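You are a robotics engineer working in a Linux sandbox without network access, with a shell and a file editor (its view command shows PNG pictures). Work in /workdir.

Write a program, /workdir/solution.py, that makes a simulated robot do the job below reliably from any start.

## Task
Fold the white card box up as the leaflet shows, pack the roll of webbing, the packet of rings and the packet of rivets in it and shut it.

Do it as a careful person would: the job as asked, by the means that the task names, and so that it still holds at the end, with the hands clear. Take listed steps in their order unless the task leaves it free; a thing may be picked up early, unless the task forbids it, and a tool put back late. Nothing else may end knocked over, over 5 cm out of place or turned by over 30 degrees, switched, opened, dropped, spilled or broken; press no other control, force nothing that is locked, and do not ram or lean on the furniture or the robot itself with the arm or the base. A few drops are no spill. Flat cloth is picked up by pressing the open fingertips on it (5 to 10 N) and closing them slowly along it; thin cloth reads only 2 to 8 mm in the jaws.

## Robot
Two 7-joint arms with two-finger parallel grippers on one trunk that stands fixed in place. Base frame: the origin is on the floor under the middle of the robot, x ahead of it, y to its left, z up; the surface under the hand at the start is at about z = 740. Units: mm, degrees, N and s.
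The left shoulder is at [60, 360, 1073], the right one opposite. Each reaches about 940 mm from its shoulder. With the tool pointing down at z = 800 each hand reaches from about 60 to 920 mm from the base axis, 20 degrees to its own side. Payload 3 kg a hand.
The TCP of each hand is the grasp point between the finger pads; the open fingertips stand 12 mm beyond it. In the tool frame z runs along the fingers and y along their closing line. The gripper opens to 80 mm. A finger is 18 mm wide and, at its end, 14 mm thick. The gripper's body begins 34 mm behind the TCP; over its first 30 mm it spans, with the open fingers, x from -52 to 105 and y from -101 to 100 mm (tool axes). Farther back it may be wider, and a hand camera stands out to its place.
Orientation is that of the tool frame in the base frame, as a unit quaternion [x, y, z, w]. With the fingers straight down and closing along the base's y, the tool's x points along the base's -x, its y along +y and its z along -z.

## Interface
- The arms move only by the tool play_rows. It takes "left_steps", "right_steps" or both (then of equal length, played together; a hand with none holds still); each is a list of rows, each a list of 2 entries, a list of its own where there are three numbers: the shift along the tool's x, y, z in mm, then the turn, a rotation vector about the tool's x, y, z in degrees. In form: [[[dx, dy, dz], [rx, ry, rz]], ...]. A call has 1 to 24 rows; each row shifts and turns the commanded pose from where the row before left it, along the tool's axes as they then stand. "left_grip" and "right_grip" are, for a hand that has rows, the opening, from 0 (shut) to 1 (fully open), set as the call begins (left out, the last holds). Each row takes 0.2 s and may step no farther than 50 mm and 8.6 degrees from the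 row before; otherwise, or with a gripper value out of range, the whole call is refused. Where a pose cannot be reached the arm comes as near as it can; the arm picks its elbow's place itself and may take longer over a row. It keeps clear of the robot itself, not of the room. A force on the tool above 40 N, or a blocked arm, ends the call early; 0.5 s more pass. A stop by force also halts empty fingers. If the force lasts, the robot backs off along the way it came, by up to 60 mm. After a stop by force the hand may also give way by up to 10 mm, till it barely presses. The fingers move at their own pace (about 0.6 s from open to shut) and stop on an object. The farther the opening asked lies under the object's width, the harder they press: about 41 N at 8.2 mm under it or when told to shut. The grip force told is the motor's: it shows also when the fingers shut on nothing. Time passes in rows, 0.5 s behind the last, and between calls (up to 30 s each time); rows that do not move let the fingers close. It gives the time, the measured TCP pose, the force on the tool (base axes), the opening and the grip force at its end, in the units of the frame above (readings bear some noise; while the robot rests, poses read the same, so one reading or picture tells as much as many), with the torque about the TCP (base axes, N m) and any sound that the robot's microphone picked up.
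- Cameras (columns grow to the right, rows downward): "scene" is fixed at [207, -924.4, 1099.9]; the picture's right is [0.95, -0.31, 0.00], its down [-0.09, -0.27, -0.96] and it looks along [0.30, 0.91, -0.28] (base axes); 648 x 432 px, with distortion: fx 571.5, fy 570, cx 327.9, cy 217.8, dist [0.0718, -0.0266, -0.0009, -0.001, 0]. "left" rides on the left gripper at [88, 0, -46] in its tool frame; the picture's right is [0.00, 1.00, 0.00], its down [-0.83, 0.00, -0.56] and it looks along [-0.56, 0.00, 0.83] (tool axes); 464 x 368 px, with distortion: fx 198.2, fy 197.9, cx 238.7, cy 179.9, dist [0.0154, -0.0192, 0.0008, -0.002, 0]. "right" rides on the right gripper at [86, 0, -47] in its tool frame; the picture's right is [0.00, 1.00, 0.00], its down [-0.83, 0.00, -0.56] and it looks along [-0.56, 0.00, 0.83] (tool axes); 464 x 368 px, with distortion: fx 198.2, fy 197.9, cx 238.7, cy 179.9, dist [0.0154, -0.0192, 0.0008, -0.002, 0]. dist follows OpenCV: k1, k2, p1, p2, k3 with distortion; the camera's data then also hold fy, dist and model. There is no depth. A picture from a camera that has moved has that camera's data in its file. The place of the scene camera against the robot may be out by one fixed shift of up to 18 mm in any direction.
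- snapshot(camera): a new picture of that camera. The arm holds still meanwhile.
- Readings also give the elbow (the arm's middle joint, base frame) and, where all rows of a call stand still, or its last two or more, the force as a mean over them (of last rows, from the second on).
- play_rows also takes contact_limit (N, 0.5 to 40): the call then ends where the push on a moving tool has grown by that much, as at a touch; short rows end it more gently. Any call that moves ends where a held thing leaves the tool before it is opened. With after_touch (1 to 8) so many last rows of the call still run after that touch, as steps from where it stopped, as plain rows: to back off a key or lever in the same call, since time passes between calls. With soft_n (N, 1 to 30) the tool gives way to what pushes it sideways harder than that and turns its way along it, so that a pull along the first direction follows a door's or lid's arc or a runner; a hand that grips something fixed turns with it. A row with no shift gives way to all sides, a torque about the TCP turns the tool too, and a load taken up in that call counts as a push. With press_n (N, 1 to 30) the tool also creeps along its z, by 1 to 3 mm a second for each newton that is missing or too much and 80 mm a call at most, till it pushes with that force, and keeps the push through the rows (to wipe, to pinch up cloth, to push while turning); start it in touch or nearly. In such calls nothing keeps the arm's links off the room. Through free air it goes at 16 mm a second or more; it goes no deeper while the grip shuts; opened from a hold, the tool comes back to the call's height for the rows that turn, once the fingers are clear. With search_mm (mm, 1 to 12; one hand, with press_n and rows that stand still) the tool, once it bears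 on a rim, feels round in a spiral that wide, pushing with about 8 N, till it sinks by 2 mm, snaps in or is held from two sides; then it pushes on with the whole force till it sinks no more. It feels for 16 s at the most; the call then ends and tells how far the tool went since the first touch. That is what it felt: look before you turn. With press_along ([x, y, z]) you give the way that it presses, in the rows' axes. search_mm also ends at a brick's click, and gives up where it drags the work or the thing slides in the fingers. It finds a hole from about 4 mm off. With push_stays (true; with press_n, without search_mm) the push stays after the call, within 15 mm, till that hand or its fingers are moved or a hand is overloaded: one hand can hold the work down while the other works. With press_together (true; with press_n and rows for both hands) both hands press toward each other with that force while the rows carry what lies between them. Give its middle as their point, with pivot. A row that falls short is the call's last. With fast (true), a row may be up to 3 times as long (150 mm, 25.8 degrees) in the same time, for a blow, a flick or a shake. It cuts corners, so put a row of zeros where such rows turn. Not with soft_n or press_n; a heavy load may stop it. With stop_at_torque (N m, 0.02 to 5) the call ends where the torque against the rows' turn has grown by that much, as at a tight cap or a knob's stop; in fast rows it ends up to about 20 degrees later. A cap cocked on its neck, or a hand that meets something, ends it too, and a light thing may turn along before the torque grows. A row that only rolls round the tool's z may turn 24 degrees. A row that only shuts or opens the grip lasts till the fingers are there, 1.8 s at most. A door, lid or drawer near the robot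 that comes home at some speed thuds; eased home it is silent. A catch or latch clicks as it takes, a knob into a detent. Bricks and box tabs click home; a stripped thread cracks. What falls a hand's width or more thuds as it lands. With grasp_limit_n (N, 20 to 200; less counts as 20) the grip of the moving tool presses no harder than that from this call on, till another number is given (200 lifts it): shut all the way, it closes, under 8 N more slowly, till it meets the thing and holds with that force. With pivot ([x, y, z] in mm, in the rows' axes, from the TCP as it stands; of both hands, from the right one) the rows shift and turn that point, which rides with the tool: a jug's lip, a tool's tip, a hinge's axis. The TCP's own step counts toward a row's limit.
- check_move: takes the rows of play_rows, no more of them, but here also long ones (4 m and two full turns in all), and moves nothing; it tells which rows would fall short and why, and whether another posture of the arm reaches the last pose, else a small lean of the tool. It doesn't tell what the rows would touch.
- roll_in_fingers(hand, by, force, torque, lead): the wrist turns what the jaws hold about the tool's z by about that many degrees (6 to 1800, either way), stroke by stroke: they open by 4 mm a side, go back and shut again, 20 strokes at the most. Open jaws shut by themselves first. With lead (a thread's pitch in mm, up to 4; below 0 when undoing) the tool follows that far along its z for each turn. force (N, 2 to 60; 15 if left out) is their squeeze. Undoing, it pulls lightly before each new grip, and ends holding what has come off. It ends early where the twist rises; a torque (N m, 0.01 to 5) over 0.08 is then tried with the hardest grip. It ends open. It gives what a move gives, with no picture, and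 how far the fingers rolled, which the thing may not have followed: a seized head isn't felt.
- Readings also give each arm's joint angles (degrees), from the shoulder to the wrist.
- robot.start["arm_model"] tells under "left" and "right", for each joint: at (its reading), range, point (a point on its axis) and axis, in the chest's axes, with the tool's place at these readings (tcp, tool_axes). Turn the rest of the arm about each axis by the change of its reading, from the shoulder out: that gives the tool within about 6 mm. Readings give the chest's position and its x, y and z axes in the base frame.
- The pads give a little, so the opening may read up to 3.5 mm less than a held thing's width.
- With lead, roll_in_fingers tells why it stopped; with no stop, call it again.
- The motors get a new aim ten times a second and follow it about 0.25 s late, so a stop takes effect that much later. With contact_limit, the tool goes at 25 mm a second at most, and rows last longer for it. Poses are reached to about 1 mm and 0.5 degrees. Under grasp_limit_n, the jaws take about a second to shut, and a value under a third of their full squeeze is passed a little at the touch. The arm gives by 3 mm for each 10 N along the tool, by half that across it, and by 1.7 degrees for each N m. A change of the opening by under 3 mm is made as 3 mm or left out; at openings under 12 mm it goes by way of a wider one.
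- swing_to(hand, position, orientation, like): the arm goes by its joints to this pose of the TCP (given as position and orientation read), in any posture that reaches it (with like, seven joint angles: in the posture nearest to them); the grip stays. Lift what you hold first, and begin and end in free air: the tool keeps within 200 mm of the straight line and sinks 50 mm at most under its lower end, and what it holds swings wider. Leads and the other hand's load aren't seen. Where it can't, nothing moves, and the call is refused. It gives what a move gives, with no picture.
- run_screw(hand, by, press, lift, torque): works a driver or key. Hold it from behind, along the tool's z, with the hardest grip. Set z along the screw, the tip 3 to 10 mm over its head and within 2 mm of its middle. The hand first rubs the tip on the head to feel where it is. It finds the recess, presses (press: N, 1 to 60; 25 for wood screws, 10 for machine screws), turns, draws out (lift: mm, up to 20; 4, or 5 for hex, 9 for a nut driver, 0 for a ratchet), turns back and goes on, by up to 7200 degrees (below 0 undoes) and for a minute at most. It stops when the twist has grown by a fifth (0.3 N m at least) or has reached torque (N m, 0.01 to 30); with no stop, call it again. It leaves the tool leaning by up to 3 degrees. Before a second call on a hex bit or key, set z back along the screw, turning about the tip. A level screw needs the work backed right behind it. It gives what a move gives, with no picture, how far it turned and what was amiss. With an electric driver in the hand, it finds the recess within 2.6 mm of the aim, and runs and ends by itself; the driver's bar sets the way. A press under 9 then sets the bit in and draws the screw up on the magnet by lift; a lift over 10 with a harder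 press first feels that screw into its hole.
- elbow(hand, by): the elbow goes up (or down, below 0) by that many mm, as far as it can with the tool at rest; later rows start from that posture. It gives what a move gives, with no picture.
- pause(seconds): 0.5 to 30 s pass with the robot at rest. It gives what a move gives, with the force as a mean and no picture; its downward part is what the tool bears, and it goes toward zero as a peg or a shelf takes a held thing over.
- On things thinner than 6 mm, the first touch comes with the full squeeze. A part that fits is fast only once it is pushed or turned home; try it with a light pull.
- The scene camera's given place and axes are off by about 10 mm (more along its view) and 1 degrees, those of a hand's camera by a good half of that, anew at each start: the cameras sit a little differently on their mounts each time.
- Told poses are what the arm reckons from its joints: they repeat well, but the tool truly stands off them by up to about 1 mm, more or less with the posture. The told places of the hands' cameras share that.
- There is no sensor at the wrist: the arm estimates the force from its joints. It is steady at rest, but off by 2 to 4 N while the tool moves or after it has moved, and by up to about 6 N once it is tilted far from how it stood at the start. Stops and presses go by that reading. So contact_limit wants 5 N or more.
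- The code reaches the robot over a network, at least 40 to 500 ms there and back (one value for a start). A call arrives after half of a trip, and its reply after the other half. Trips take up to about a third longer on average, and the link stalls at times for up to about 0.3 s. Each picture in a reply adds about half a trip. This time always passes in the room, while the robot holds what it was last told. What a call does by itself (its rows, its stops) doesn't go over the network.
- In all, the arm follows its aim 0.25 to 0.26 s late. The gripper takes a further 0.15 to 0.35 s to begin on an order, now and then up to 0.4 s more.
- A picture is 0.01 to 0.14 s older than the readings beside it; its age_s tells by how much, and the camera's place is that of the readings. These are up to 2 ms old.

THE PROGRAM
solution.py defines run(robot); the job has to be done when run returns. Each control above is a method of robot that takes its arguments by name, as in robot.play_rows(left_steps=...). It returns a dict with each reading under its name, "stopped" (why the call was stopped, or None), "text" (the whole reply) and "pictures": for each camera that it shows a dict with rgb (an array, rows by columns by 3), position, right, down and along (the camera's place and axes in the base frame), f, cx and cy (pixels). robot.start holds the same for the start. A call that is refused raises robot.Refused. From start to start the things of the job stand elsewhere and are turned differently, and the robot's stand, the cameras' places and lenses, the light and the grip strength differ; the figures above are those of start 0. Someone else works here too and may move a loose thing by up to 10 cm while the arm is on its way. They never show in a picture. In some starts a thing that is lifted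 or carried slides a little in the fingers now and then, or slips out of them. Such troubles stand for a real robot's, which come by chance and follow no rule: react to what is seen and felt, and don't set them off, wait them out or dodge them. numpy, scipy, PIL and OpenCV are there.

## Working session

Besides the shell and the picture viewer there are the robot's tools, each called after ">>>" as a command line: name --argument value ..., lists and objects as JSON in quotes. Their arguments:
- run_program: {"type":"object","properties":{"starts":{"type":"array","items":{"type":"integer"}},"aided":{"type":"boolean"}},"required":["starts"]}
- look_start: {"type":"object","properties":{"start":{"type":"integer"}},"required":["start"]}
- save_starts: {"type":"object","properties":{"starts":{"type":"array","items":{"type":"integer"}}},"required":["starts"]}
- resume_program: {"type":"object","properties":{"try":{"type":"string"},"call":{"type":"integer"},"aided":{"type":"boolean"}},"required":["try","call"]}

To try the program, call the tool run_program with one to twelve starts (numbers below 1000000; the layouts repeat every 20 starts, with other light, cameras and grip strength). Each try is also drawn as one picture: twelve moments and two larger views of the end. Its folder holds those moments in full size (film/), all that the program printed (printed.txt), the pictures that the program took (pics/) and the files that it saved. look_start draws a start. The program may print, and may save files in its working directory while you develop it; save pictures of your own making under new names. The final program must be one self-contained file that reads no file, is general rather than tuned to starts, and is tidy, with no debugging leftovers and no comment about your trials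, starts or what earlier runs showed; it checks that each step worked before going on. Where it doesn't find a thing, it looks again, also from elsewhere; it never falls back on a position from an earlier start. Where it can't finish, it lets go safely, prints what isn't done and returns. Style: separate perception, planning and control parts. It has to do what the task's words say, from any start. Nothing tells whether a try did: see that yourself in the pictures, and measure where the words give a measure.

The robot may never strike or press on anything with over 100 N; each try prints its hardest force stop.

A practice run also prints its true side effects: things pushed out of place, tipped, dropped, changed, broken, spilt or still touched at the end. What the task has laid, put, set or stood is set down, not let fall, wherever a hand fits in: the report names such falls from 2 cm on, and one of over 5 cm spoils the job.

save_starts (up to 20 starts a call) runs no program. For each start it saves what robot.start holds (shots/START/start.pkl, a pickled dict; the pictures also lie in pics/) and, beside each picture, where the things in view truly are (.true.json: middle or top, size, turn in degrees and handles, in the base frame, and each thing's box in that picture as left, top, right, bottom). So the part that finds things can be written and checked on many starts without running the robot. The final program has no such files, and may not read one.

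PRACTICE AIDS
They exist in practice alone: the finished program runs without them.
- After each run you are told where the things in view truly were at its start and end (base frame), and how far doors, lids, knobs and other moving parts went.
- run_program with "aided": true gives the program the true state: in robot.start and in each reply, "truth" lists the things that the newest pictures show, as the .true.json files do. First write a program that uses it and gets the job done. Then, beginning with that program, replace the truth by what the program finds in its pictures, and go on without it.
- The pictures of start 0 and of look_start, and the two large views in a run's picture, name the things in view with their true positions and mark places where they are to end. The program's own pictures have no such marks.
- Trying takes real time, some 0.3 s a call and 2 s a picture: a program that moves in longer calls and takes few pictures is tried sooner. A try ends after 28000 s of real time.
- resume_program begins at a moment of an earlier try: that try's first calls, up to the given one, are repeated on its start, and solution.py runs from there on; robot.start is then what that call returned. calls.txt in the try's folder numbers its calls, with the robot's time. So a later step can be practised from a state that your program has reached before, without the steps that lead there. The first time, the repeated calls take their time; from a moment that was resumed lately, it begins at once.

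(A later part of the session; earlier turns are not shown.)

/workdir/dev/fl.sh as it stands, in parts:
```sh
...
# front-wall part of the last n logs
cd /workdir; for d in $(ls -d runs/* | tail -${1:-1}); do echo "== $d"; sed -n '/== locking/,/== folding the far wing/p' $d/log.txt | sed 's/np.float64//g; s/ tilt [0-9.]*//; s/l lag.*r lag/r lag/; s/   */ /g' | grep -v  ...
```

>>> run_program --starts '[28,33,34,35,37,38]' --aided true

```text
start 28: the program ran to its end; ended at 1336 s after 609 calls; force stops 0; side effects: none; picture: runs/127_start28/film.png
truly, at the start (base frame, mm): white card box middle [527.0, 5.0, 741.0], turned -19.0 degrees; roll of webbing middle [697.0, -321.0, 750.0], turned -58.0 degrees; white card box inside top [528.0, 7.0, 743.0], turned -19.0 degrees; packet of rings middle [611.0, -428.0, 750.0], turned -79.0 degrees; packet of rivets middle [595.0, 432.0, 750.0], turned 56.0 degrees; white card box lid middle [599.0, 212.0, 741.0], turned to 0.0 degrees (shut 90.0, open 0.0); white card box lid flap middle [633.0, 309.0, 741.0], turned to 0.0 degrees (shut 90.0, open 0.0); white card box right lid wing middle [701.0, 180.0, 741.0], turned to 0.0 degrees (shut 90.0, open 0.0); white card box back wall middle [564.0, 111.0, 741.0], turned to -0.0 degrees (shut 90.0, open 0.0); white card box left lid wing middle [500.0, 251.0, 741.0], turned to 0.0 degrees (shut 90.0, open 0.0); white card box inner wall middle [472.0, -155.0, 741.0], turned to -0.0 degrees (shut 90.0, open 0.0); white card box wall top middle [481.0, -128.0, 741.0], turned to -0.0 degrees (shut 90.0, open 0.0); white card box right back ear middle [675.0, 72.0, 741.0], turned to 0.0 degrees (shut 90.0, open 0.0); white card box right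 front ear middle [601.0, -139.0, 741.0], turned to -0.0 degrees (shut 90.0, open 0.0); white card box front wall middle [490.0, -101.0, 741.0], turned to -0.0 degrees (shut 90.0, open 0.0); white card box left back ear middle [454.0, 149.0, 741.0], turned to 0.0 degrees (shut 90.0, open 0.0)
truly, at the end (base frame, mm): white card box middle [561.0, -107.0, 741.0], turned -10.0 degrees; roll of webbing middle [523.0, -110.0, 753.0], turned -99.0 degrees; white card box inside top [561.0, -105.0, 743.0], turned -10.0 degrees; packet of rings middle [572.0, -56.0, 753.0], turned 170.0 degrees; packet of rivets middle [592.0, -134.0, 753.0], turned -11.0 degrees; white card box wall top middle [546.0, -189.0, 793.0], turned to 82.9 degrees (shut 90.0, open 0.0); white card box front wall middle [545.0, -192.0, 767.0], turned to 89.5 degrees (shut 90.0, open 0.0); white card box inner wall middle [546.0, -185.0, 768.0], turned to 96.3 degrees (shut 90.0, open 0.0); white card box lid flap middle [547.0, -181.0, 772.0], turned to 87.3 degrees (shut 90.0, open 0.0); white card box lid middle [562.0, -100.0, 793.0], turned to 92.4 degrees (shut 90.0, open 0.0); white card box left lid wing middle [477.0, -88.0, 773.0], turned to 95.7 degrees (shut 90.0, open 0.0); white card box left side middle [471.0, -91.0, 767.0], turned to 90.2 degrees (shut 90.0, open 0.0); white card box right lid wing middle [648.0, -119.0, 773.0], turned to 87.9 degrees (shut 90.0, open 0.0); white card box right side middle [651.0, -123.0, 767.0], turned to 89.5 degrees (shut 90.0, open 0.0); white card box left back ear middle [513.0, -14.0, 767.0], turned to 89.5 degrees (shut 90.0, open 0.0); white card box back wall middle [576.0, -21.0, 767.0], turned to 87.5 degrees (shut 90.0, open 0.0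)
truly, parts that move: white card box lid turns from 90 (shut) to 0 (open) degrees: 0 at the start, -0.8 to 92.4 on the way, 92.4 at the end; white card box lid flap turns from 90 (shut) to 0 (open) degrees: 0 at the start, 0 to 145.6 on the way, 87.3 at the end; white card box right lid wing turns from 90 (shut) to 0 (open) degrees: 0 at the start, 0 to 166 on the way, 87.9 at the end; white card box back wall turns from 90 (shut) to 0 (open) degrees: -0 at the start, -0.5 to 90.5 on the way, 87.5 at the end; white card box left lid wing turns from 90 (shut) to 0 (open) degrees: 0 at the start, 0 to 170.9 on the way, 95.7 at the end; white card box inner wall turns from 90 (shut) to 0 (open) degrees: -0 at the start, -0 to 130 on the way, 96.3 at the end; white card box wall top turns from 90 (shut) to 0 (open) degrees: -0 at the start, -0.4 to 84.1 on the way, 82.9 at the end; white card box right back ear turns from 90 (shut) to 0 (open) degrees: 0 at the start, -53.1 to 162.2 on the way, 89.4 at the end
packing the packet of rings: the fingers came down on something beside the packet of rings
[535] STOP ['succeeds', 'put_in', 'transfer'] stopped in row 10 (left hand): the held thing left the tool; the commanded pose is now the measured one
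packing the packet of rivets: stopped in row 10 (left hand): the held thing left the tool; the commanded pose is now the measured one
DONE

start 33: the program ran to its end; ended at 1252 s after 554 calls; force stops 0; side effects: none; picture: runs/127_start33/film.png
truly, at the start (base frame, mm): white card box middle [481.0, -237.0, 741.0], turned 11.0 degrees; roll of webbing middle [401.0, -491.0, 750.0], turned 87.0 degrees; white card box inside top [481.0, -235.0, 743.0], turned 11.0 degrees; packet of rings middle [605.0, -533.0, 750.0], turned 63.0 degrees; packet of rivets middle [580.0, 285.0, 750.0], turned 132.0 degrees; white card box inner wall middle [512.0, -403.0, 741.0], turned to -0.0 degrees (shut 90.0, open 0.0); white card box right lid wing middle [545.0, 2.0, 741.0], turned to 0.0 degrees (shut 90.0, open 0.0); white card box wall top middle [507.0, -375.0, 741.0], turned to -0.0 degrees (shut 90.0, open 0.0); white card box lid middle [441.0, -21.0, 741.0], turned to 0.0 degrees (shut 90.0, open 0.0); white card box left front ear middle [386.0, -368.0, 741.0], turned to -0.0 degrees (shut 90.0, open 0.0); white card box front wall middle [501.0, -347.0, 741.0], turned to -0.0 degrees (shut 90.0, open 0.0); white card box right back ear middle [576.0, -105.0, 741.0], turned to 0.0 degrees (shut 90.0, open 0.0); white card box back wall middle [460.0, -126.0, 741.0], turned to -0.0 degrees (shut 90.0, open 0.0); white card box lid flap middle [422.0, 80.0, 741.0], turned to 0.0 degrees (shut 90.0, open 0.0); white card box left lid wing middle [335.0, -37.0, 741.0], turned to 0.0 degrees (shut 90.0, open 0.0); white card box right front ear middle [616.0, -326.0, 741.0], turned to -0.0 degrees (shut 90.0, open 0.0)
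truly, at the end (base frame, mm): white card box middle [474.0, -107.0, 741.0], turned -11.0 degrees; roll of webbing middle [436.0, -109.0, 753.0], turned 46.0 degrees; white card box inside top [474.0, -106.0, 743.0], turned -11.0 degrees; packet of rings middle [488.0, -57.0, 753.0], turned -11.0 degrees; packet of rivets middle [507.0, -137.0, 753.0], turned 168.0 degrees; white card box wall top middle [457.0, -189.0, 793.0], turned to 84.2 degrees (shut 90.0, open 0.0); white card box front wall middle [456.0, -192.0, 767.0], turned to 89.5 degrees (shut 90.0, open 0.0); white card box inner wall middle [458.0, -185.0, 768.0], turned to 94.9 degrees (shut 90.0, open 0.0); white card box lid middle [474.0, -103.0, 789.0], turned to 92.0 degrees (shut 90.0, open 0.0); white card box right side middle [563.0, -126.0, 767.0], turned to 89.5 degrees (shut 90.0, open 0.0); white card box right lid wing middle [560.0, -123.0, 769.0], turned to 88.0 degrees (shut 90.0, open 0.0); white card box left lid wing middle [388.0, -88.0, 769.0], turned to 88.0 degrees (shut 90.0, open 0.0); white card box left side middle [384.0, -89.0, 767.0], turned to 90.2 degrees (shut 90.0, open 0.0); white card box right back ear middle [552.0, -38.0, 767.0], turned to 89.9 degrees (shut 90.0, open 0.0); white card box back wall middle [491.0, -23.0, 767.0], turned to 90.4 degrees (shut 90.0, open 0.0); white card box left back ear middle [428.0, -13.0, 767.0], turned to 89.9 degrees (shut 90.0, open 0.0)
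truly, parts that move: white card box inner wall turns from 90 (shut) to 0 (open) degrees: -0 at the start, -0 to 123.6 on the way, 94.9 at the end; white card box right lid wing turns from 90 (shut) to 0 (open) degrees: 0 at the start, 0 to 164.2 on the way, 88 at the end; white card box wall top turns from 90 (shut) to 0 (open) degrees: -0 at the start, -0.5 to 85 on the way, 84.2 at the end; white card box lid turns from 90 (shut) to 0 (open) degrees: 0 at the start, -0.7 to 92 on the way, 92 at the end; white card box left front ear turns from 90 (shut) to 0 (open) degrees: -0 at the start, -46 to 163.3 on the way, 89.6 at the end; white card box front wall turns from 90 (shut) to 0 (open) degrees: -0 at the start, -0.1 to 90.6 on the way, 89.5 at the end; white card box right back ear turns from 90 (shut) to 0 (open) degrees: 0 at the start, -53 to 164.7 on the way, 89.9 at the end; white card box back wall turns from 90 (shut) to 0 (open) degrees: -0 at the start, -0.1 to 90.5 on the way, 90.4 at the end
[244] STOP ['roll_front', 'latch', 'work'] stopped in row 3 (right hand): the held thing left the tool; the commanded pose is now the measured one
[245] STOP ['roll_front', 'latch', 'work'] stopped in row 2 (right hand): the held thing left the tool; the commanded pose is now the measured one
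DONE

start 34: the program ran to its end; ended at 1403 s after 716 calls; force stops 3, the hardest at 40 N; side effects: none; picture: runs/127_start34/film.png
truly, at the start (base frame, mm): white card box middle [443.0, -92.0, 741.0], turned -13.0 degrees; roll of webbing middle [371.0, -347.0, 750.0], turned -65.0 degrees; white card box inside top [444.0, -90.0, 743.0], turned -13.0 degrees; packet of rings middle [647.0, -286.0, 750.0], turned 109.0 degrees; packet of rivets middle [654.0, 347.0, 750.0], turned -61.0 degrees; white card box right front ear middle [532.0, -228.0, 741.0], turned to -0.0 degrees (shut 90.0, open 0.0); white card box lid middle [492.0, 122.0, 741.0], turned to 0.0 degrees (shut 90.0, open 0.0); white card box right lid wing middle [597.0, 101.0, 741.0], turned to 0.0 degrees (shut 90.0, open 0.0); white card box inner wall middle [406.0, -257.0, 741.0], turned to -0.0 degrees (shut 90.0, open 0.0); white card box lid flap middle [514.0, 222.0, 741.0], turned to 0.0 degrees (shut 90.0, open 0.0); white card box wall top middle [412.0, -230.0, 741.0], turned to -0.0 degrees (shut 90.0, open 0.0); white card box back wall middle [468.0, 18.0, 741.0], turned to -0.0 degrees (shut 90.0, open 0.0); leaflet middle [781.0, 27.0, 873.0], turned -90.0 degrees; white card box right back ear middle [582.0, -9.0, 741.0], turned to 0.0 degrees (shut 90.0, open 0.0); white card box front wall middle [418.0, -201.0, 741.0], turned to -0.0 degrees (shut 90.0, open 0.0); white card box left lid wing middle [388.0, 149.0, 741.0], turned to 0.0 degrees (shut 90.0, open 0.0)
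truly, at the end (base frame, mm): white card box middle [483.0, -105.0, 741.0], turned -10.0 degrees; roll of webbing middle [439.0, -108.0, 753.0], turned -104.0 degrees; white card box inside top [483.0, -103.0, 743.0], turned -10.0 degrees; packet of rings middle [489.0, -54.0, 753.0], turned -9.0 degrees; packet of rivets middle [519.0, -134.0, 753.0], turned -10.0 degrees; white card box wall top middle [468.0, -187.0, 793.0], turned to 78.2 degrees (shut 90.0, open 0.0); white card box front wall middle [468.0, -191.0, 767.0], turned to 89.6 degrees (shut 90.0, open 0.0); white card box inner wall middle [469.0, -184.0, 769.0], turned to 100.8 degrees (shut 90.0, open 0.0); white card box lid middle [484.0, -100.0, 789.0], turned to 92.2 degrees (shut 90.0, open 0.0); white card box right side middle [573.0, -121.0, 767.0], turned to 89.5 degrees (shut 90.0, open 0.0); white card box right lid wing middle [569.0, -118.0, 769.0], turned to 88.0 degrees (shut 90.0, open 0.0); white card box left lid wing middle [397.0, -88.0, 769.0], turned to 88.0 degrees (shut 90.0, open 0.0); white card box left side middle [393.0, -89.0, 767.0], turned to 90.2 degrees (shut 90.0, open 0.0); suitcase wheel middle [500.0, -645.0, 746.0], turned -90.0 degrees; suitcase wheel middle [595.0, -645.0, 746.0], turned -90.0 degrees; axle pin middle [410.0, -670.0, 766.0], turned -90.0 degrees
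truly, parts that move: white card box right front ear turns from 90 (shut) to 0 (open) degrees: -0 at the start, -47.3 to 164.9 on the way, 89.6 at the end; white card box lid turns from 90 (shut) to 0 (open) degrees: 0 at the start, -0.8 to 92.2 on the way, 92.2 at the end; white card box right lid wing turns from 90 (shut) to 0 (open) degrees: 0 at the start, 0 to 165.9 on the way, 88 at the end; white card box inner wall turns from 90 (shut) to 0 (open) degrees: -0 at the start, -0 to 134.3 on the way, 100.8 at the end; white card box lid flap turns from 90 (shut) to 0 (open) degrees: 0 at the start, 0 to 145 on the way, 88 at the end; white card box wall top turns from 90 (shut) to 0 (open) degrees: -0 at the start, -0.5 to 80.6 on the way, 78.2 at the end; white card box back wall turns from 90 (shut) to 0 (open) degrees: -0 at the start, -0.5 to 90.5 on the way, 90.1 at the end; white card box right back ear turns from 90 (shut) to 0 (open) degrees: 0 at the start, -53.9 to 164.1 on the way, 89.7 at the end
[77] STOP ['act', 'stroke', 'bite'] stopped in row 3 (right hand): the force on the tool passed its limit at 40 N (the readings are from after the stop); the commanded pose is 
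folding the near side: stopped in row 3 (right hand): the force on the tool passed its limit at 40 N (the readings are from after the stop); the commanded pose is now the measured one
[109] STOP ['act', 'stroke', 'bite'] stopped in row 2 (right hand): the force on the tool passed its limit at 40 N (the readings are from after the stop); the commanded pose is 
folding the near side: stopped in row 2 (right hand): the force on the tool passed its limit at 40 N (the readings are from after the stop); the commanded pose is now the measured one
[317] STOP ['roll_front', 'latch', 'work'] stopped in row 3 (right hand): the held thing left the tool; the commanded pose is now the measured one
[318] STOP ['roll_front', 'latch', 'work'] stopped in row 3 (right hand): the held thing left the tool; the commanded pose is now the measured one
[326] STOP ['latch', 'pinch_walls', 'work'] stopped in row 4 (right hand): the force on the tool passed its limit at 40 N (the readings are from after the stop); the commanded pose is 
setting the tray down: the box seems to have moved
[584] STOP ['succeeds', 'put_in', 'transfer'] stopped in row 14 (left hand): the held thing left the tool; the commanded pose is now the measured one
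packing the packet of rivets: stopped in row 14 (left hand): the held thing left the tool; the commanded pose is now the measured one
[613] STOP ['succeeds', 'put_in', 'transfer'] stopped in row 21 (left hand): the held thing left the tool; the commanded pose is now the measured one
packing the packet of rivets: stopped in row 21 (left hand): the held thing left the tool; the commanded pose is now the measured one
DONE

start 35: the program ran to its end; ended at 1239 s after 619 calls; force stops 0; side effects: none; picture: runs/127_start35/film.png
truly, at the start (base frame, mm): white card box middle [533.0, -4.0, 741.0], turned 160.0 degrees; roll of webbing middle [356.0, -403.0, 750.0], turned -54.0 degrees; white card box inside top [533.0, -6.0, 743.0], turned 160.0 degrees; packet of rings middle [664.0, -359.0, 750.0], turned 77.0 degrees; packet of rivets middle [402.0, 214.0, 750.0], turned 110.0 degrees; white card box lid flap middle [423.0, -306.0, 741.0], turned to 0.0 degrees (shut 90.0, open 0.0); white card box lid middle [458.0, -210.0, 741.0], turned to 0.0 degrees (shut 90.0, open 0.0); white card box left lid wing middle [557.0, -250.0, 741.0], turned to 0.0 degrees (shut 90.0, open 0.0); white card box right lid wing middle [356.0, -176.0, 741.0], turned to 0.0 degrees (shut 90.0, open 0.0); white card box back wall middle [495.0, -109.0, 741.0], turned to -0.0 degrees (shut 90.0, open 0.0); white card box right side middle [423.0, 36.0, 741.0], turned to 0.0 degrees (shut 90.0, open 0.0); white card box left back ear middle [605.0, -149.0, 741.0], turned to 0.0 degrees (shut 90.0, open 0.0); white card box right front ear middle [462.0, 142.0, 741.0], turned to -0.0 degrees (shut 90.0, open 0.0); white card box right back ear middle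 [385.0, -69.0, 741.0], turned to 0.0 degrees (shut 90.0, open 0.0); white card box front wall middle [572.0, 101.0, 741.0], turned to -0.0 degrees (shut 90.0, open 0.0); white card box wall top middle [582.0, 129.0, 741.0], turned to -0.0 degrees (shut 90.0, open 0.0)
truly, at the end (base frame, mm): white card box inside top [510.0, 106.0, 743.0], turned -170.0 degrees; white card box wall top middle [495.0, 190.0, 793.0], turned to 87.3 degrees (shut 90.0, open 0.0); white card box front wall middle [494.0, 193.0, 767.0], turned to 89.4 degrees (shut 90.0, open 0.0); white card box lid flap middle [496.0, 182.0, 772.0], turned to 87.5 degrees (shut 90.0, open 0.0); white card box inner wall middle [496.0, 186.0, 768.0], turned to 91.9 degrees (shut 90.0, open 0.0); white card box lid middle [511.0, 101.0, 793.0], turned to 92.1 degrees (shut 90.0, open 0.0); white card box left lid wing middle [597.0, 120.0, 773.0], turned to 87.9 degrees (shut 90.0, open 0.0); white card box left side middle [600.0, 124.0, 767.0], turned to 89.5 degrees (shut 90.0, open 0.0); white card box right lid wing middle [427.0, 89.0, 773.0], turned to 94.8 degrees (shut 90.0, open 0.0); white card box right side middle [420.0, 91.0, 767.0], turned to 89.9 degrees (shut 90.0, open 0.0); white card box back wall middle [526.0, 21.0, 767.0], turned to 87.5 degrees (shut 90.0, open 0.0); suitcase wheel middle [550.0, -695.0, 746.0], turned -90.0 degrees; axle pin middle [460.0, -720.0, 766.0], turned -90.0 degrees; suitcase wheel middle [645.0, -695.0, 746.0], turned -90.0 degrees
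truly, parts that move: white card box lid flap turns from 90 (shut) to 0 (open) degrees: 0 at the start, 0 to 144.2 on the way, 87.5 at the end; white card box lid turns from 90 (shut) to 0 (open) degrees: 0 at the start, -0.8 to 92.1 on the way, 92.1 at the end; white card box left lid wing turns from 90 (shut) to 0 (open) degrees: 0 at the start, 0 to 165.8 on the way, 87.9 at the end; white card box right lid wing turns from 90 (shut) to 0 (open) degrees: 0 at the start, 0 to 170.2 on the way, 94.8 at the end; white card box back wall turns from 90 (shut) to 0 (open) degrees: -0 at the start, -0.1 to 90.5 on the way, 87.5 at the end; white card box right side turns from 90 (shut) to 0 (open) degrees: 0 at the start, 0 to 153.2 on the way, 89.9 at the end; white card box left back ear turns from 90 (shut) to 0 (open) degrees: 0 at the start, -53.2 to 164.4 on the way, 89.4 at the end; white card box right front ear turns from 90 (shut) to 0 (open) degrees: -0 at the start, -46.2 to 164.3 on the way, 89.6 at the end
[221] STOP ['roll_front', 'latch', 'work'] stopped in row 3 (left hand): the held thing left the tool; the commanded pose is now the measured one
[222] STOP ['roll_front', 'latch', 'work'] stopped in row 3 (left hand): the held thing left the tool; the commanded pose is now the measured one
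[225] STOP ['roll_front', 'latch', 'work'] stopped in row 3 (left hand): the held thing left the tool; the commanded pose is now the measured one
packing the packet of rings: the fingers came down on something beside the packet of rings
[524] STOP ['succeeds', 'put_in', 'transfer'] stopped in row 15 (right hand): the held thing left the tool; the commanded pose is now the measured one
packing the packet of rings: stopped in row 15 (right hand): the held thing left the tool; the commanded pose is now the measured one
DONE

start 37: the program ran to its end; ended at 1338 s after 551 calls; force stops 1, the hardest at 40 N; side effects: none; picture: runs/127_start37/film.png
truly, at the start (base frame, mm): white card box middle [567.0, 88.0, 741.0], turned 20.0 degrees; roll of webbing middle [618.0, -357.0, 750.0], turned -73.0 degrees; white card box inside top [566.0, 89.0, 743.0], turned 20.0 degrees; packet of rings middle [523.0, -222.0, 750.0], turned -58.0 degrees; packet of rivets middle [713.0, 370.0, 750.0], turned 100.0 degrees; white card box back wall middle [528.0, 193.0, 741.0], turned to -0.0 degrees (shut 90.0, open 0.0); white card box left back ear middle [418.0, 152.0, 741.0], turned to 0.0 degrees (shut 90.0, open 0.0); white card box lid middle [491.0, 293.0, 741.0], turned to 0.0 degrees (shut 90.0, open 0.0); white card box left side middle [457.0, 47.0, 741.0], turned to 0.0 degrees (shut 90.0, open 0.0); white card box right back ear middle [638.0, 233.0, 741.0], turned to 0.0 degrees (shut 90.0, open 0.0); white card box left lid wing middle [389.0, 260.0, 741.0], turned to 0.0 degrees (shut 90.0, open 0.0); white card box right side middle [676.0, 128.0, 741.0], turned to 0.0 degrees (shut 90.0, open 0.0); white card box right lid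 wing middle [590.0, 333.0, 741.0], turned to 0.0 degrees (shut 90.0, open 0.0); white card box front wall middle [605.0, -18.0, 741.0], turned to -0.0 degrees (shut 90.0, open 0.0); white card box lid flap middle [455.0, 390.0, 741.0], turned to 0.0 degrees (shut 90.0, open 0.0); white card box left front ear middle [496.0, -58.0, 741.0], turned to -0.0 degrees (shut 90.0, open 0.0)
truly, at the end (base frame, mm): white card box middle [497.0, -107.0, 741.0], turned -11.0 degrees; roll of webbing middle [456.0, -107.0, 753.0], turned -108.0 degrees; white card box inside top [497.0, -105.0, 743.0], turned -11.0 degrees; packet of rings middle [508.0, -55.0, 753.0], turned -11.0 degrees; packet of rivets middle [531.0, -136.0, 753.0], turned 169.0 degrees; white card box wall top middle [481.0, -189.0, 793.0], turned to 83.9 degrees (shut 90.0, open 0.0); white card box front wall middle [481.0, -192.0, 767.0], turned to 89.5 degrees (shut 90.0, open 0.0); white card box inner wall middle [482.0, -185.0, 768.0], turned to 95.2 degrees (shut 90.0, open 0.0); white card box lid flap middle [483.0, -181.0, 770.0], turned to 86.9 degrees (shut 90.0, open 0.0); suitcase wheel middle [550.0, -545.0, 746.0], turned -90.0 degrees; axle pin middle [460.0, -570.0, 766.0], turned -90.0 degrees; white card box lid middle [498.0, -100.0, 792.0], turned to 92.9 degrees (shut 90.0, open 0.0); white card box right lid wing middle [584.0, -119.0, 772.0], turned to 88.1 degrees (shut 90.0, open 0.0); white card box right side middle [587.0, -124.0, 767.0], turned to 89.5 degrees (shut 90.0, open 0.0); suitcase wheel middle [645.0, -545.0, 746.0], turned -90.0 degrees; white card box left lid wing middle [412.0, -86.0, 772.0], turned to 88.0 degrees (shut 90.0, open 0.0)
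truly, parts that move: white card box back wall turns from 90 (shut) to 0 (open) degrees: -0 at the start, -0.4 to 90.5 on the way, 87.5 at the end; white card box left back ear turns from 90 (shut) to 0 (open) degrees: 0 at the start, -53.1 to 164.2 on the way, 89.5 at the end; white card box lid turns from 90 (shut) to 0 (open) degrees: 0 at the start, -0.8 to 92.9 on the way, 92.9 at the end; white card box left side turns from 90 (shut) to 0 (open) degrees: 0 at the start, 0 to 153.1 on the way, 90.3 at the end; white card box right back ear turns from 90 (shut) to 0 (open) degrees: 0 at the start, -51.7 to 163.8 on the way, 89.4 at the end; white card box left lid wing turns from 90 (shut) to 0 (open) degrees: 0 at the start, 0 to 163.9 on the way, 88 at the end; white card box right side turns from 90 (shut) to 0 (open) degrees: 0 at the start, 0 to 152.7 on the way, 89.5 at the end; white card box right lid wing turns from 90 (shut) to 0 (open) degrees: 0 at the start, 0 to 165.1 on the way, 88.1 at the end
[220] STOP ['roll_front', 'latch', 'work'] stopped in row 3 (right hand): the held thing left the tool; the commanded pose is now the measured one
[223] STOP ['roll_front', 'latch', 'work'] stopped in row 3 (right hand): the held thing left the tool; the commanded pose is now the measured one
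[225] STOP ['roll_front', 'latch', 'work'] stopped in row 1 (right hand): the held thing left the tool; the commanded pose is now the measured one
[226] STOP ['roll_front', 'latch', 'work'] stopped in row 1 (right hand): the held thing left the tool; the commanded pose is now the measured one
[227] STOP ['roll_front', 'latch', 'work'] stopped in row 2 (right hand): the held thing left the tool; the commanded pose is now the measured one
[232] STOP ['latch', 'pinch_walls', 'work'] stopped in row 2 (left hand): the force on the tool passed its limit at 40 N (the readings are from after the stop); the commanded pose is n
[235] STOP ['latch', 'pinch_walls', 'work'] stopped in row 1 (right hand): the held thing left the tool; the commanded pose is now the measured one
[444] STOP ['succeeds', 'put_in', 'transfer'] stopped in row 5 (right hand): the held thing left the tool; the commanded pose is now the measured one
packing the roll of webbing: stopped in row 5 (right hand): the held thing left the tool; the commanded pose is now the measured one
DONE

start 38: the program ran to its end; ended at 1198 s after 555 calls; force stops 0; side effects: none; picture: runs/127_start38/film.png
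truly, at the start (base frame, mm): white card box middle [443.0, -159.0, 741.0], turned 2.0 degrees; roll of webbing middle [356.0, -500.0, 750.0], turned -35.0 degrees; white card box inside top [443.0, -157.0, 743.0], turned 2.0 degrees; packet of rings middle [678.0, -362.0, 750.0], turned -160.0 degrees; packet of rivets middle [409.0, 236.0, 750.0], turned -166.0 degrees; white card box right lid wing middle [541.0, 68.0, 741.0], turned to 0.0 degrees (shut 90.0, open 0.0); white card box right back ear middle [555.0, -42.0, 741.0], turned to 0.0 degrees (shut 90.0, open 0.0); leaflet middle [782.0, 10.0, 873.0], turned -89.0 degrees; white card box inner wall middle [450.0, -328.0, 741.0], turned to -0.0 degrees (shut 90.0, open 0.0); white card box lid middle [434.0, 61.0, 741.0], turned to 0.0 degrees (shut 90.0, open 0.0); white card box back wall middle [438.0, -46.0, 741.0], turned to -0.0 degrees (shut 90.0, open 0.0); white card box wall top middle [449.0, -300.0, 741.0], turned to -0.0 degrees (shut 90.0, open 0.0); white card box right side middle [560.0, -154.0, 741.0], turned to 0.0 degrees (shut 90.0, open 0.0); white card box front wall middle [447.0, -271.0, 741.0], turned to -0.0 degrees (shut 90.0, open 0.0); white card box right front ear middle [564.0, -266.0, 741.0], turned to -0.0 degrees (shut 90.0, open 0.0); white card box lid flap middle [430.0, 163.0, 741.0], turned to 0.0 degrees (shut 90.0, open 0.0)
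truly, at the end (base frame, mm): white card box middle [490.0, -107.0, 741.0], turned -10.0 degrees; roll of webbing middle [448.0, -109.0, 753.0], turned -74.0 degrees; white card box inside top [490.0, -105.0, 743.0], turned -10.0 degrees; packet of rings middle [498.0, -55.0, 753.0], turned 171.0 degrees; packet of rivets middle [524.0, -137.0, 753.0], turned 171.0 degrees; white card box wall top middle [476.0, -189.0, 793.0], turned to 86.6 degrees (shut 90.0, open 0.0); white card box front wall middle [475.0, -192.0, 767.0], turned to 89.4 degrees (shut 90.0, open 0.0); white card box lid flap middle [477.0, -181.0, 774.0], turned to 87.9 degrees (shut 90.0, open 0.0); white card box inner wall middle [477.0, -185.0, 768.0], turned to 92.6 degrees (shut 90.0, open 0.0); white card box left front ear middle [415.0, -178.0, 767.0], turned to 89.6 degrees (shut 90.0, open 0.0); white card box lid middle [491.0, -99.0, 794.0], turned to 91.7 degrees (shut 90.0, open 0.0); white card box right lid wing middle [577.0, -118.0, 774.0], turned to 87.9 degrees (shut 90.0, open 0.0); white card box right side middle [581.0, -122.0, 767.0], turned to 89.5 degrees (shut 90.0, open 0.0); white card box left lid wing middle [404.0, -88.0, 774.0], turned to 88.0 degrees (shut 90.0, open 0.0); white card box left side middle [400.0, -91.0, 767.0], turned to 90.1 degrees (shut 90.0, open 0.0); white card box right back ear middle [567.0, -35.0, 767.0], turned to 89.4 degrees (shut 90.0, open 0.0)
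truly, parts that move: white card box right lid wing turns from 90 (shut) to 0 (open) degrees: 0 at the start, 0 to 166.7 on the way, 87.9 at the end; white card box right back ear turns from 90 (shut) to 0 (open) degrees: 0 at the start, -53.5 to 163.1 on the way, 89.4 at the end; white card box inner wall turns from 90 (shut) to 0 (open) degrees: -0 at the start, -0 to 129.2 on the way, 92.6 at the end; white card box lid turns from 90 (shut) to 0 (open) degrees: 0 at the start, -0.8 to 91.9 on the way, 91.7 at the end; white card box back wall turns from 90 (shut) to 0 (open) degrees: -0 at the start, -0.2 to 90.5 on the way, 87.4 at the end; white card box wall top turns from 90 (shut) to 0 (open) degrees: -0 at the start, -0.5 to 88.6 on the way, 86.6 at the end; white card box right side turns from 90 (shut) to 0 (open) degrees: 0 at the start, 0 to 153.2 on the way, 89.5 at the end; white card box front wall turns from 90 (shut) to 0 (open) degrees: -0 at the start, -0.1 to 90.6 on the way, 89.4 at the end
DONE
```

```bash
cd /workdir; for s in 28 34 35 37; do d=runs/127_start$s; echo "== $d"; sed -n '/== setting the tray/,$p' $d/log.txt | grep -v -e straighten -e '  ->' -e rides -e '  track' | sed -e 's/fw.*tilt/tilt/' -e 's/np.float64//g' | cut -c1-260; done; grep -l "left the tool" runs/1[012]*/printed.txt | while read f; do grep -H "^pack.*left the tool\|^moving.*left the tool\|slipped out" $f | cut -c1-110; done
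```

```text
== runs/127_start28
[442] == setting the tray down
[446] approach 0.98 [-1.8 -1.4  0. ] -0.3
[449] held           tilt 37 bw 37.3 l -0.5 gap 0.0 2.7 g 35.4 clicks 2 r lag[-0.8 -0.9  0.3] F[ 1.7 -1.  -0.3]
[452] free           tilt 37 bw 37.4 l -0.6 gap 0.0 43.9 g 0.1 clicks 2 r lag[-0.5 -0.5  0.3] F[ 0.5 -0.9  1.2]
[457] approach 0.98 [-0.8 -2.8  0. ] -0.7
[460] held           tilt 37 bw 37.4 l -0.7 gap 0.0 2.7 g 35.3 clicks 2 r lag[ 0.  -0.1  0. ] F[ 0.5 -1.1  0.1]
[463] tipped         tilt 0 bw 36.2 l -0.7 gap 0.0 2.7 g 34.8 clicks 2 r lag[ 0.5 -1.   0.6] F[-1.   0.3  0.3]
[465] free           tilt 0 bw 36.2 l -0.7 gap 0.0 43.9 g 0.1 clicks 2 r lag[ 0.5 -1.1  0.5] F[-0.7  0.5  0.3]
[473] track 0.78
[473] inspect t=1052 box 562.0 -107.3 -10.1 err 2.0 -1.3 -0.1 | est b=0 bw=36 | true b=0
[473] == packing the roll of webbing
[481] picked roll of webbing 51.7 52 Frame(x=(708.740124436947), y=(-408.2476944049824), yaw=(1.7099762303880175), z=0.0) 0.9
[481] carry [[197, -271, 15], [158, -249, 32], [118, -228, 33], [79, -206, 16], [39, -185, 16], [-1, -163, 16], [-19, -127, 69], [-27, -83, 69], [-35, -38, 70]]
[484] approach 0.7 [-3.   0.4  0. ] 0.0
[492] == packing the packet of rings
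[508] track 0.84
[508] inspect t=1114 box 559.5 -105.9 -10.1 err -0.5 0.1 -0.1 | est bw=36 | true 
[508]     goods rivets [-55.6 535.5] 64 h20 m1.1 ebbing [-37.3 -10.2] 6 h20 m0.4  rings [ 140.8 -270.2] -78 h20 m0.9
[514] picked packet of rings 45.2 46 Frame(x=(652.6952287252257), y=(-394.74006796392456), yaw=(92.81010677093484), z=0.0) 0.4
[514] carry [[142, -268, 15], [116, -233, 15], [90, -198, 16], [64, -162, 16], [38, -127, 68], [25, -87, 69], [17, -46, 69], [10, -4, 68], [2, 38, 69]]
[517] approach 0.57 [-0.2  0.8  0. ] -0.0
[522] == packing the packet of rivets
[534] picked packet of rivets 39.1 40 Frame(x=(598.1876117422116), y=(432.2357264691116), yaw=(55.00913783097927), z=0.0) 0.5
[534] carry [[-56, 537, 15], [-80, 502, 16], [-104, 467, 16], [-128, 432, 17], [-152, 397, 18], [-160, 355, 18], [-160, 311, 18], [-160, 267, 18], [-160, 222, 18], [-160, 178, 18], [-160, 134, 18], [-160, 89, 18], [-160, 45, 18], [-118, 31, 67], [-75, 16, 69],
[546] track 0.86
[546] inspect t=1182 box 559.7 -105.9 -10.1 err -0.3 0.1 -0.1 | est bw=36 | true 
[546]     goods ebbing [-37.2 -10. ] 10 h20 m0.5  rings [ 1.3 51.8] -1 h20 m0.6
[563] picked packet of rivets 39.1 40 Frame(x=(543.0246005205928), y=(375.46756015479366), yaw=(26.8241196027041), z=0.0) 0.6
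[563] carry [[-101, 471, 15], [-126, 434, 16], [-152, 397, 17], [-160, 355, 18], [-160, 311, 18], [-160, 267, 18], [-160, 222, 18], [-160, 178, 18], [-160, 134, 18], [-160, 89, 18], [-160, 45, 18], [-118, 31, 67], [-75, 16, 69], [-33, 2, 69], [10, -12, 69]]
[566] approach 0.67 [-0.  -1.9  0. ] -0.0
[571] == checking the packing
[575] == shutting the lid
[603] fit_shut 0.8503937007874016 [(87.6), (92.0)]
[607] fit_shut 0.9809523809523809 [(87.0), (92.0)]
== runs/127_start34
[494] == setting the tray down
[498] approach 0.82 [-0.3  4.   0. ] -0.1
[501] held           tilt 38 bw 38.4 l -0.4 gap 0.0 2.7 g 31.6 clicks 2 r lag[-0.1 -0.5  0.2] F[-1.1  0.6  1.1]
[504] free           tilt 38 bw 38.4 l -0.5 gap 0.0 44.1 g 0.1 clicks 2 r lag[0.3 0.5 0.3] F[-0.8  0.5 -0.3]
[509] approach 0.84 [-1.2  5.1  0. ] 0.1
[513] track 0.89
[513] inspect t=1026 box 483.2 -104.2 -9.9 err -0.6 -1.1 0.1 | est b=38 bw=38 | true 
[519] held           tilt 38 bw 38.3 l -0.5 gap 0.0 2.7 g 31.1 clicks 2 r lag[-0.7 -0.3 -0.2] F[-0.7  0.4  0.6]
[522] tipped         tilt 1 bw 36.2 l -0.7 gap 0.0 2.7 g 31.6 clicks 2 r lag[-0.3 -0.  -0.3] F[-0.4  0.2 -0.8]
[524] free           tilt 0 bw 36.4 l -0.7 gap 0.0 44.0 g 0.2 clicks 2 r lag[-0.3 -0.  -0.2] F[-0.4  0.2 -0.8]
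[532] track 0.7
[532] inspect t=1060 box 481.6 -104.4 -9.3 err -0.4 -1.4 0.7 | est b=0 bw=36 | true bw=36 b=0
[532] == packing the roll of webbing
[540] picked roll of webbing 52.4 52 Frame(x=(403.6472766125616), y=(-455.0980831642887), yaw=(-1.697266472670626), z=0.0) 0.8
[540] carry [[-20, -359, 15], [-27, -316, 15], [-34, -273, 16], [-41, -230, 16], [-48, -187, 16], [-46, -142, 69], [-44, -98, 69], [-42, -53, 69], [-40, -9, 69]]
[543] approach 0.56 [2.2 2.2 0. ] 0.2
[551] == packing the packet of rings
[563] picked packet of rings 45.4 46 Frame(x=(691.2245403773876), y=(-319.81373119276464), yaw=(108.91303402098787), z=0.0) 0.4
[563] carry [[242, -179, 15], [203, -161, 15], [164, -144, 15], [125, -126, 68], [86, -109, 68], [48, -91, 68], [19, -65, 69], [12, -21, 69], [5, 23, 68]]
[566] approach 0.58 [2.5 2.2 0. ] -0.1
[571] == packing the packet of rivets
[583] picked packet of rivets 39.3 40 Frame(x=(654.2608396796272), y=(348.513086548994), yaw=(118.42440522340767), z=0.0) 0.6
[583] carry [[97, 475, 15], [56, 461, 15], [16, 447, 16], [-25, 432, 16], [-65, 418, 17], [-106, 404, 17], [-146, 390, 18], [-160, 355, 18], [-160, 311, 18], [-160, 267, 18], [-160, 222, 18], [-160, 178, 18], [-160, 134, 18], [-160, 89, 18], [-160, 45, 18], [-
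[595] track 0.89
[595] inspect t=1157 box 483.1 -102.5 -9.6 err 1.1 0.5 0.4 | est bw=36 | true 
[595]     goods ebbing [-43.3 -10.4] 7 h20 m0.5  rings [-3.7 51.3] 0 h20 m0.6
[612] picked packet of rivets 39.2 40 Frame(x=(524.5433494072379), y=(326.28130584775244), yaw=(-36.3557263935405), z=0.0) 0.6
[612] carry [[-30, 430, 15], [-69, 416, 16], [-108, 403, 17], [-147, 389, 18], [-160, 355, 18], [-160, 311, 18], [-160, 267, 18], [-160, 222, 18], [-160, 178, 18], [-160, 134, 18], [-160, 89, 18], [-160, 45, 18], [-118, 31, 67], [-75, 16, 69], [-33, 2, 69], [1
[624] track 0.89
[624] inspect t=1200 box 483.5 -102.9 -9.5 err 1.5 0.1 0.5 | est bw=36 | true 
[624]     goods ebbing [-43.3 -10.4] 7 h20 m0.5  rings [-3.8 51. ] 1 h20 m0.4
[641] picked packet of rivets 39.2 40 Frame(x=(373.08678495316303), y=(212.68589475662353), yaw=(-9.66419257365935), z=0.0) 0.4
[641] carry [[-161, 293, 15], [-161, 249, 15], [-161, 205, 16], [-160, 162, 16], [-160, 118, 17], [-160, 74, 17], [-146, 40, 67], [-103, 26, 69], [-61, 11, 69], [-19, -3, 69], [24, -17, 69]]
[644] approach 0.61 [-4.1  0.7  0. ] -0.5
[649] == checking the packing
[659] == shutting the lid
[687] fit_shut 0.6903225806451613 [(90.6), (92.0)]
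[691] fit_shut 0.5576923076923077 [(88.0), (92.0)]
[695] track 0.52
[695] inspect t=1347 box 487.3 -105.8 -9.5 err 5.3 -0.8 0.5 | est bw=91 l=82 | true l=92 fbe=90 bw=90 nbe=90 fp=88
[695]     goods ebbing [-47.4  -8.3] 10 h20 m0.5  rings [-7.2 53.4] 1 h20 m0.3 rivets [ 37.2 -20. ] 0 h20 m0.5
[710] fit_shut 0.7786259541984732 [(90.6), (92.0)]
[714] fit_shut 0.8518518518518519 [(91.2), (92.0)]
== runs/127_start35
[442] == setting the tray down
[446] approach 0.95 [ 0.8 -0.2  0. ] -0.1
[449] held           tilt 38 bw 38.0 l -0.3 gap 0.0 2.7 g 36.2 clicks 2 r lag[-0.3 -0.2 -0.2] F[ 1.4  0.4 -2.2]
[452] free           tilt 38 bw 38.2 l -0.5 gap 0.0 44.1 g 0.1 clicks 2 r lag[ 0.6 -0.  -0.2] F[-0.4 -0.3 -2.7]
[457] approach 0.94 [ 1.4 -0.4  0. ] -0.1
[460] held           tilt 38 bw 38.2 l -0.6 gap 0.0 2.7 g 36.0 clicks 2 r lag[-0.3  0.8 -0.5] F[-0.9  0.2 -2.3]
[463] tipped         tilt 0 bw 36.7 l -0.7 gap 0.0 2.7 g 35.8 clicks 2 r lag[0.3 0.1 1.1] F[-0.9 -0.4 -2.7]
[465] free           tilt 0 bw 36.5 l -0.8 gap 0.0 44.1 g 0.1 clicks 2 r lag[ 0.3 -0.   1.1] F[-1.1 -0.4 -2.7]
[473] track 0.68
[473] inspect t=968 box 509.8 -107.2 -10.1 err 0.8 -1.2 -0.1 | est b=0 bw=36 | true b=0
[473] == packing the roll of webbing
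[479] picked roll of webbing 52.4 52 Frame(x=(357.0438391541295), y=(402.4280149100095), yaw=(-0.25750326851589256), z=0.0) 0.8
[479] carry [[-239, 475, 15], [-231, 432, 15], [-223, 389, 16], [-216, 346, 16], [-208, 303, 16], [-200, 260, 16], [-192, 217, 17], [-184, 174, 17], [-176, 131, 17], [-168, 88, 18], [-160, 45, 18], [-120, 27, 67], [-80, 9, 69], [-40, -9, 69]]
[482] approach 0.72 [ 0.3 -0.5  0. ] 0.0
[490] == packing the packet of rings
[506] track 0.79
[506] inspect t=1022 box 510.1 -107.2 -10.1 err 1.1 -1.2 -0.1 | est bw=36 | true 
[506]     goods rivets [  58.4 -281.5] 80 h20 m0.8 ebbing [-42.2 -11. ] 7 h20 m0.4
[523] picked packet of rings 45.2 46 Frame(x=(593.8637779556892), y=(349.88126343925796), yaw=(101.28220554108346), z=0.0) 0.3
[523] carry [[2, 465, 15], [-35, 446, 16], [-73, 428, 16], [-110, 410, 17], [-148, 391, 18], [-160, 355, 18], [-160, 311, 18], [-160, 267, 18], [-160, 222, 18], [-160, 178, 18], [-160, 134, 18], [-160, 89, 18], [-160, 45, 67], [-116, 47, 67], [-73, 49, 69], [-
[535] track 0.79
[535] inspect t=1065 box 510.3 -106.9 -10.1 err 1.3 -0.9 -0.1 | est bw=36 | true 
[535]     goods rivets [  58.3 -281.6] 80 h20 m1.0 ebbing [-42.3 -11. ] 11 h20 m0.5
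[552] picked packet of rings 45.2 46 Frame(x=(455.07482888943593), y=(309.41899872086395), yaw=(-22.94549659779452), z=0.0) 0.4
[552] carry [[-127, 400, 15], [-160, 385, 18], [-160, 341, 18], [-160, 296, 18], [-160, 252, 18], [-160, 208, 18], [-160, 163, 18], [-160, 119, 18], [-160, 75, 18], [-145, 46, 67], [-102, 48, 69], [-58, 49, 69], [-15, 51, 69]]
[555] approach 0.32 [-0.9  0.3  0. ] -0.7
[560] == packing the packet of rivets
[568] picked packet of rivets 39.1 40 Frame(x=(519.2079812004569), y=(-394.85303596542815), yaw=(70.08686670861346), z=0.0) 0.6
[568] carry [[59, -282, 15], [52, -239, 15], [44, -197, 16], [37, -154, 16], [37, -110, 69], [38, -66, 69], [38, -22, 70]]
[570] approach 0.6 [-4.2 -1.1  0. ] 0.0
[575] == checking the packing
[585] == shutting the lid
[613] fit_shut 0.7551020408163265 [(87.6), (92.3)]
[617] fit_shut 1.0 [(87.2), (92.0)]
== runs/127_start37
[415] == setting the tray down
[419] approach 0.94 [-0.6 -1.1  0. ] -0.3
[422] held           tilt 37 bw 37.1 l -0.4 gap 0.0 2.6 g 43.5 clicks 2 r lag[ 0.1 -0.1 -0. ] F[-0.2  1.9  0.6]
[425] tipped         tilt 0 bw 35.8 l -0.8 gap 0.0 2.6 g 44.4 clicks 2 r lag[-0.4 -0.8  1.2] F[0.8 1.  2.3]
[427] free           tilt 0 bw 35.8 l -0.8 gap 0.0 44.4 g 0.0 clicks 2 r lag[-0.1 -0.9  1.2] F[0.1 1.7 1.4]
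[435] track 0.69
[435] inspect t=1069 box 497.7 -104.9 -10.6 err 0.7 1.1 0.4 | est b=0 bw=35 | true b=0
[435] == packing the roll of webbing
[443] picked roll of webbing 52.9 52 Frame(x=(618.8570845528765), y=(-355.67101446321846), yaw=(1.546439142234323), z=0.0) 1.0
[443] carry [[165, -224, 15], [126, -204, 15], [87, -184, 16], [48, -165, 16], [9, -145, 66], [-20, -118, 69], [-27, -77, 69], [-35, -36, 69]]
[455] track 0.83
[455] inspect t=1105 box 497.4 -105.4 -10.6 err 0.4 0.6 0.4 | est bw=36 | true 
[461] picked roll of webbing 52.5 52 Frame(x=(610.8207667669129), y=(-349.50162493452797), yaw=(1.0727580556070482), z=0.0) 0.8
[461] carry [[157, -219, 15], [119, -200, 15], [82, -180, 16], [45, -161, 16], [7, -141, 66], [-20, -115, 69], [-28, -75, 69], [-35, -35, 69]]
[464] approach 0.6 [0.8 0.6 0. ] -0.2
[472] == packing the packet of rings
[478] picked packet of rings 45.1 46 Frame(x=(732.4992601763734), y=(-256.2179709736033), yaw=(122.48930664554393), z=0.0) 0.5
[478] carry [[259, -105, 15], [217, -95, 15], [174, -85, 15], [132, -74, 68], [89, -64, 68], [47, -54, 68], [16, -33, 69], [8, 9, 68], [0, 52, 69]]
[481] approach 0.41 [ 0.6 -0.1  0. ] -0.4
[486] == packing the packet of rivets
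[498] picked packet of rivets 38.9 40 Frame(x=(714.147388243224), y=(371.67176897954727), yaw=(99.42708609417438), z=0.0) 0.5
[498] carry [[125, 509, 15], [84, 491, 15], [44, 473, 16], [3, 456, 16], [-38, 438, 17], [-79, 420, 17], [-119, 403, 17], [-160, 385, 18], [-160, 341, 18], [-160, 296, 18], [-160, 252, 18], [-160, 208, 18], [-160, 163, 18], [-160, 119, 18], [-160, 75, 18], [-1
[502] approach 0.61 [-3.9  1.4  0. ] -0.1
[507] == checking the packing
[517] == shutting the lid
[545] fit_shut 0.8852459016393442 [(87.8), (92.0)]
[549] fit_shut 0.9523809523809523 [(86.9), (92.0)]
runs/101_start12/printed.txt:packing the packet of rings: stopped in row 21 (right hand): the held thing left 
runs/101_start14/printed.txt:packing the packet of rings: stopped in row 7 (right hand): the held thing left t
runs/108_start102/printed.txt:packing the packet of rivets: stopped in row 5 (left hand): the held thing left 
runs/108_start105/printed.txt:packing the packet of rivets: stopped in row 20 (left hand): the held thing left
runs/113_start21/printed.txt:packing the roll of webbing: stopped in row 7 (right hand): the held thing left t
runs/113_start25/printed.txt:moving the packet of rings aside: stopped in row 5 (right hand): the held thing l
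runs/127_start28/printed.txt:packing the packet of rivets: stopped in row 10 (left hand): the held thing left 
runs/127_start34/printed.txt:packing the packet of rivets: stopped in row 14 (left hand): the held thing left 
runs/127_start34/printed.txt:packing the packet of rivets: stopped in row 21 (left hand): the held thing left 
runs/127_start35/printed.txt:packing the packet of rings: stopped in row 15 (right hand): the held thing left 
runs/127_start37/printed.txt:packing the roll of webbing: stopped in row 5 (right hand): the held thing left t
```

```bash
cd /workdir; sed -n '/== locking/,/== raising/p' runs/127_start34/log.txt | grep -v -e straighten -e '  ->' | sed -e 's/tilt.*gap/gap/' | cut -c1-200; for d in runs/1[12]*; do grep -h "held  " $d/log.txt | tail -1 | awk -v d=$d '{print d, $4,$6,$8}'; done | grep -v nan | awk '{printf "%s:%s ", substr($1,6), $3}'; echo; for d in runs/12[0-7]*; do [ -f $d/log.txt ] && grep -h "clicks 2" $d/log.txt | grep latch | tail -1 | awk -v d=$d '{printf "%s:%s ", substr(d,6), $7}'; done
```

```text
[279] == locking the front wall
[283] approach 0.53 [1.9 1.1 0. ] 0.2
[291] bite inner wall dz 0.07 z 0.5 then 0.7 resisted 3.7
[292]    left 4.0
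[297] reached        fw -0.1 r 7.3 iw 46.1 tab -89.6 44.7 s 88 87 gap 70.0 56.6 g 3.8 clicks 0 l lag[2.1 1.5 7.8] F[-3.2  5.4 17.9] r lag[-0.4 -1.6  1.4] F[-1.3 -7.3  5.3]
[299] held           fw 5.7 r 15.1 iw 68.3 tab -58.1 61.9 s 88 87 gap 70.0 2.7 g 31.5 clicks 0 l lag[2.2 1.3 7.8] F[-2.8  4.5 17.8] r lag[-0.6  0.2  0.6] F[-0.9 -0.9  1.4]
[302] lifted         fw 84.3 r 2.2 iw 23.3 tab 12.5 109.0 s 88 87 gap 70.0 2.7 g 30.8 clicks 0 l lag[2.2 1.2 7.8] F[-2.8  3.6 17.6] r lag[-0.  -1.   0.5] F[-0.4 -3.1  0.6]
[305] back           fw 52.8 r 5.0 iw 43.2 tab -24.5 100.0 s 88 87 gap 70.0 2.7 g 31.2 clicks 0 l lag[2.3 1.  7.8] F[-2.3  4.1 17.3] r lag[-0.1  0.6 -0.2] F[-0.7  2.   0. ]
[308] free           fw 46.4 r 4.0 iw 36.1 tab -42.9 96.6 s 88 87 gap 70.0 56.4 g 0.0 clicks 0 l lag[2.3 0.9 7.8] F[-2.6  3.5 17.8] r lag[-0.4  0.7 -0.3] F[-0.2  0.4 -1.4]
[313] rolled         fw 90.5 r 15.5 iw 106.2 tab 47.2 30.9 s 88 87 gap 70.0 56.4 g 0.0 clicks 0 l lag[2.3 0.8 7.8] F[-2.6  3.2 18.3] r lag[0.1 1.4 2.9] F[-0.4  1.   7.3]
[324] pinched        fw 90.5 r 30.1 iw 131.2 tab 20.6 8.1 s 89 89 gap 70.0 13.4 g 30.6 clicks 0 l lag[2.3 0.1 7.9] F[-0.5  2.  16.7] r lag[-0.   2.7  6.1] F[-0.8  4.3 17.2]
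[330] pinch 8        fw 90.5 r 53.1 iw 122.9 tab 9.3 3.7 s 90 89 gap 69.9 11.1 g 12.4 clicks 0 l lag[ 3.  -0.2  7.9] F[ 0.8  1.4 19.7] r lag[ 2.7 -2.4  4.8] F[ 0.9 -9.6 10.9]
[334] pinch 7        fw 90.5 r 56.4 iw 121.7 tab 7.6 3.2 s 90 90 gap 69.9 9.8 g 11.6 clicks 0 l lag[ 3.  -0.2  7.9] F[ 0.9  1.4 19.5] r lag[ 1.5 -1.4  3.3] F[-0.2 -4.3  8.4]
[338] pinch 6        fw 90.5 r 58.3 iw 120.8 tab 6.8 3.0 s 90 90 gap 69.9 9.1 g 12.9 clicks 0 l lag[ 3.  -0.3  7.9] F[ 0.7  1.3 19.7] r lag[ 1.3 -0.9  3.1] F[-0.5 -3.2  8.9]
[342] latch pre      fw 90.5 r 60.4 iw 119.1 tab 6.6 2.8 s 90 90 gap 69.9 9.1 g 12.5 clicks 0 l lag[ 2.9 -0.2  7.9] F[ 1.4  1.  19.3] r lag[ 3.2 -0.1 10.2] F[-1.6 -3.4 24.3]
[344] latch open     fw 89.7 r 80.6 iw 99.7 tab 6.6 0.6 s 90 90 gap 69.9 9.7 g 2.6 clicks 2 l lag[ 2.9 -0.3  7.9] F[ 1.2  0.7 19.2] r lag[3.4 0.7 9.3] F[ 0.  -1.2 23.7]
[358] track 0.68
[358] inspect t=671 box 464.4 -104.2 -4.3 err 1.4 -0.2 0.7 | est fw=89 r=81 iw=100 | true r=79 fs=90 ffe=90 iw=100 fw=90 nfe=90 ns=90
[358] == raising the back wall
111_start0:r 112_start0:79.0 113_start21:87.0 113_start24:85.0 113_start25:85.9 113_start27:87.2 113_start36:81.3 113_start39:-0.0 114_start25:86.4 117_start25:86.3 118_start25:86.3 119_start25:86.3 120_start25:86.5 121_start20:80.1 121_start22:83.9 121_start23:83.8 121_start26:78.7 121_start28:86.7 121_start39:82.4 122_start22:86.4 122_start28:83.9 122_start29:84.4 122_start30:78.4 122_start31:84.6 122_start32:82.5 123_start28:84.1 124_start28:83.9 125_start28:84.1 126_start28:84.1 127_start28:83.1 127_start33:84.4 127_start34:78.5 127_start35:87.5 127_start37:84.1 127_start38:86.8 
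121_start20:81.3 121_start22:84.8 121_start23:85.8 121_start26:80.6 121_start28:87.8 121_start39:84.5 122_start22:87.3 122_start28:84.3 122_start29:87.1 122_start30:80.4 122_start31:85.7 122_start32:85.7 127_start28:84.1 127_start33:85.0 127_start34:80.6 127_start35:89.2 127_start37:84.8 127_start38:88.6 
```

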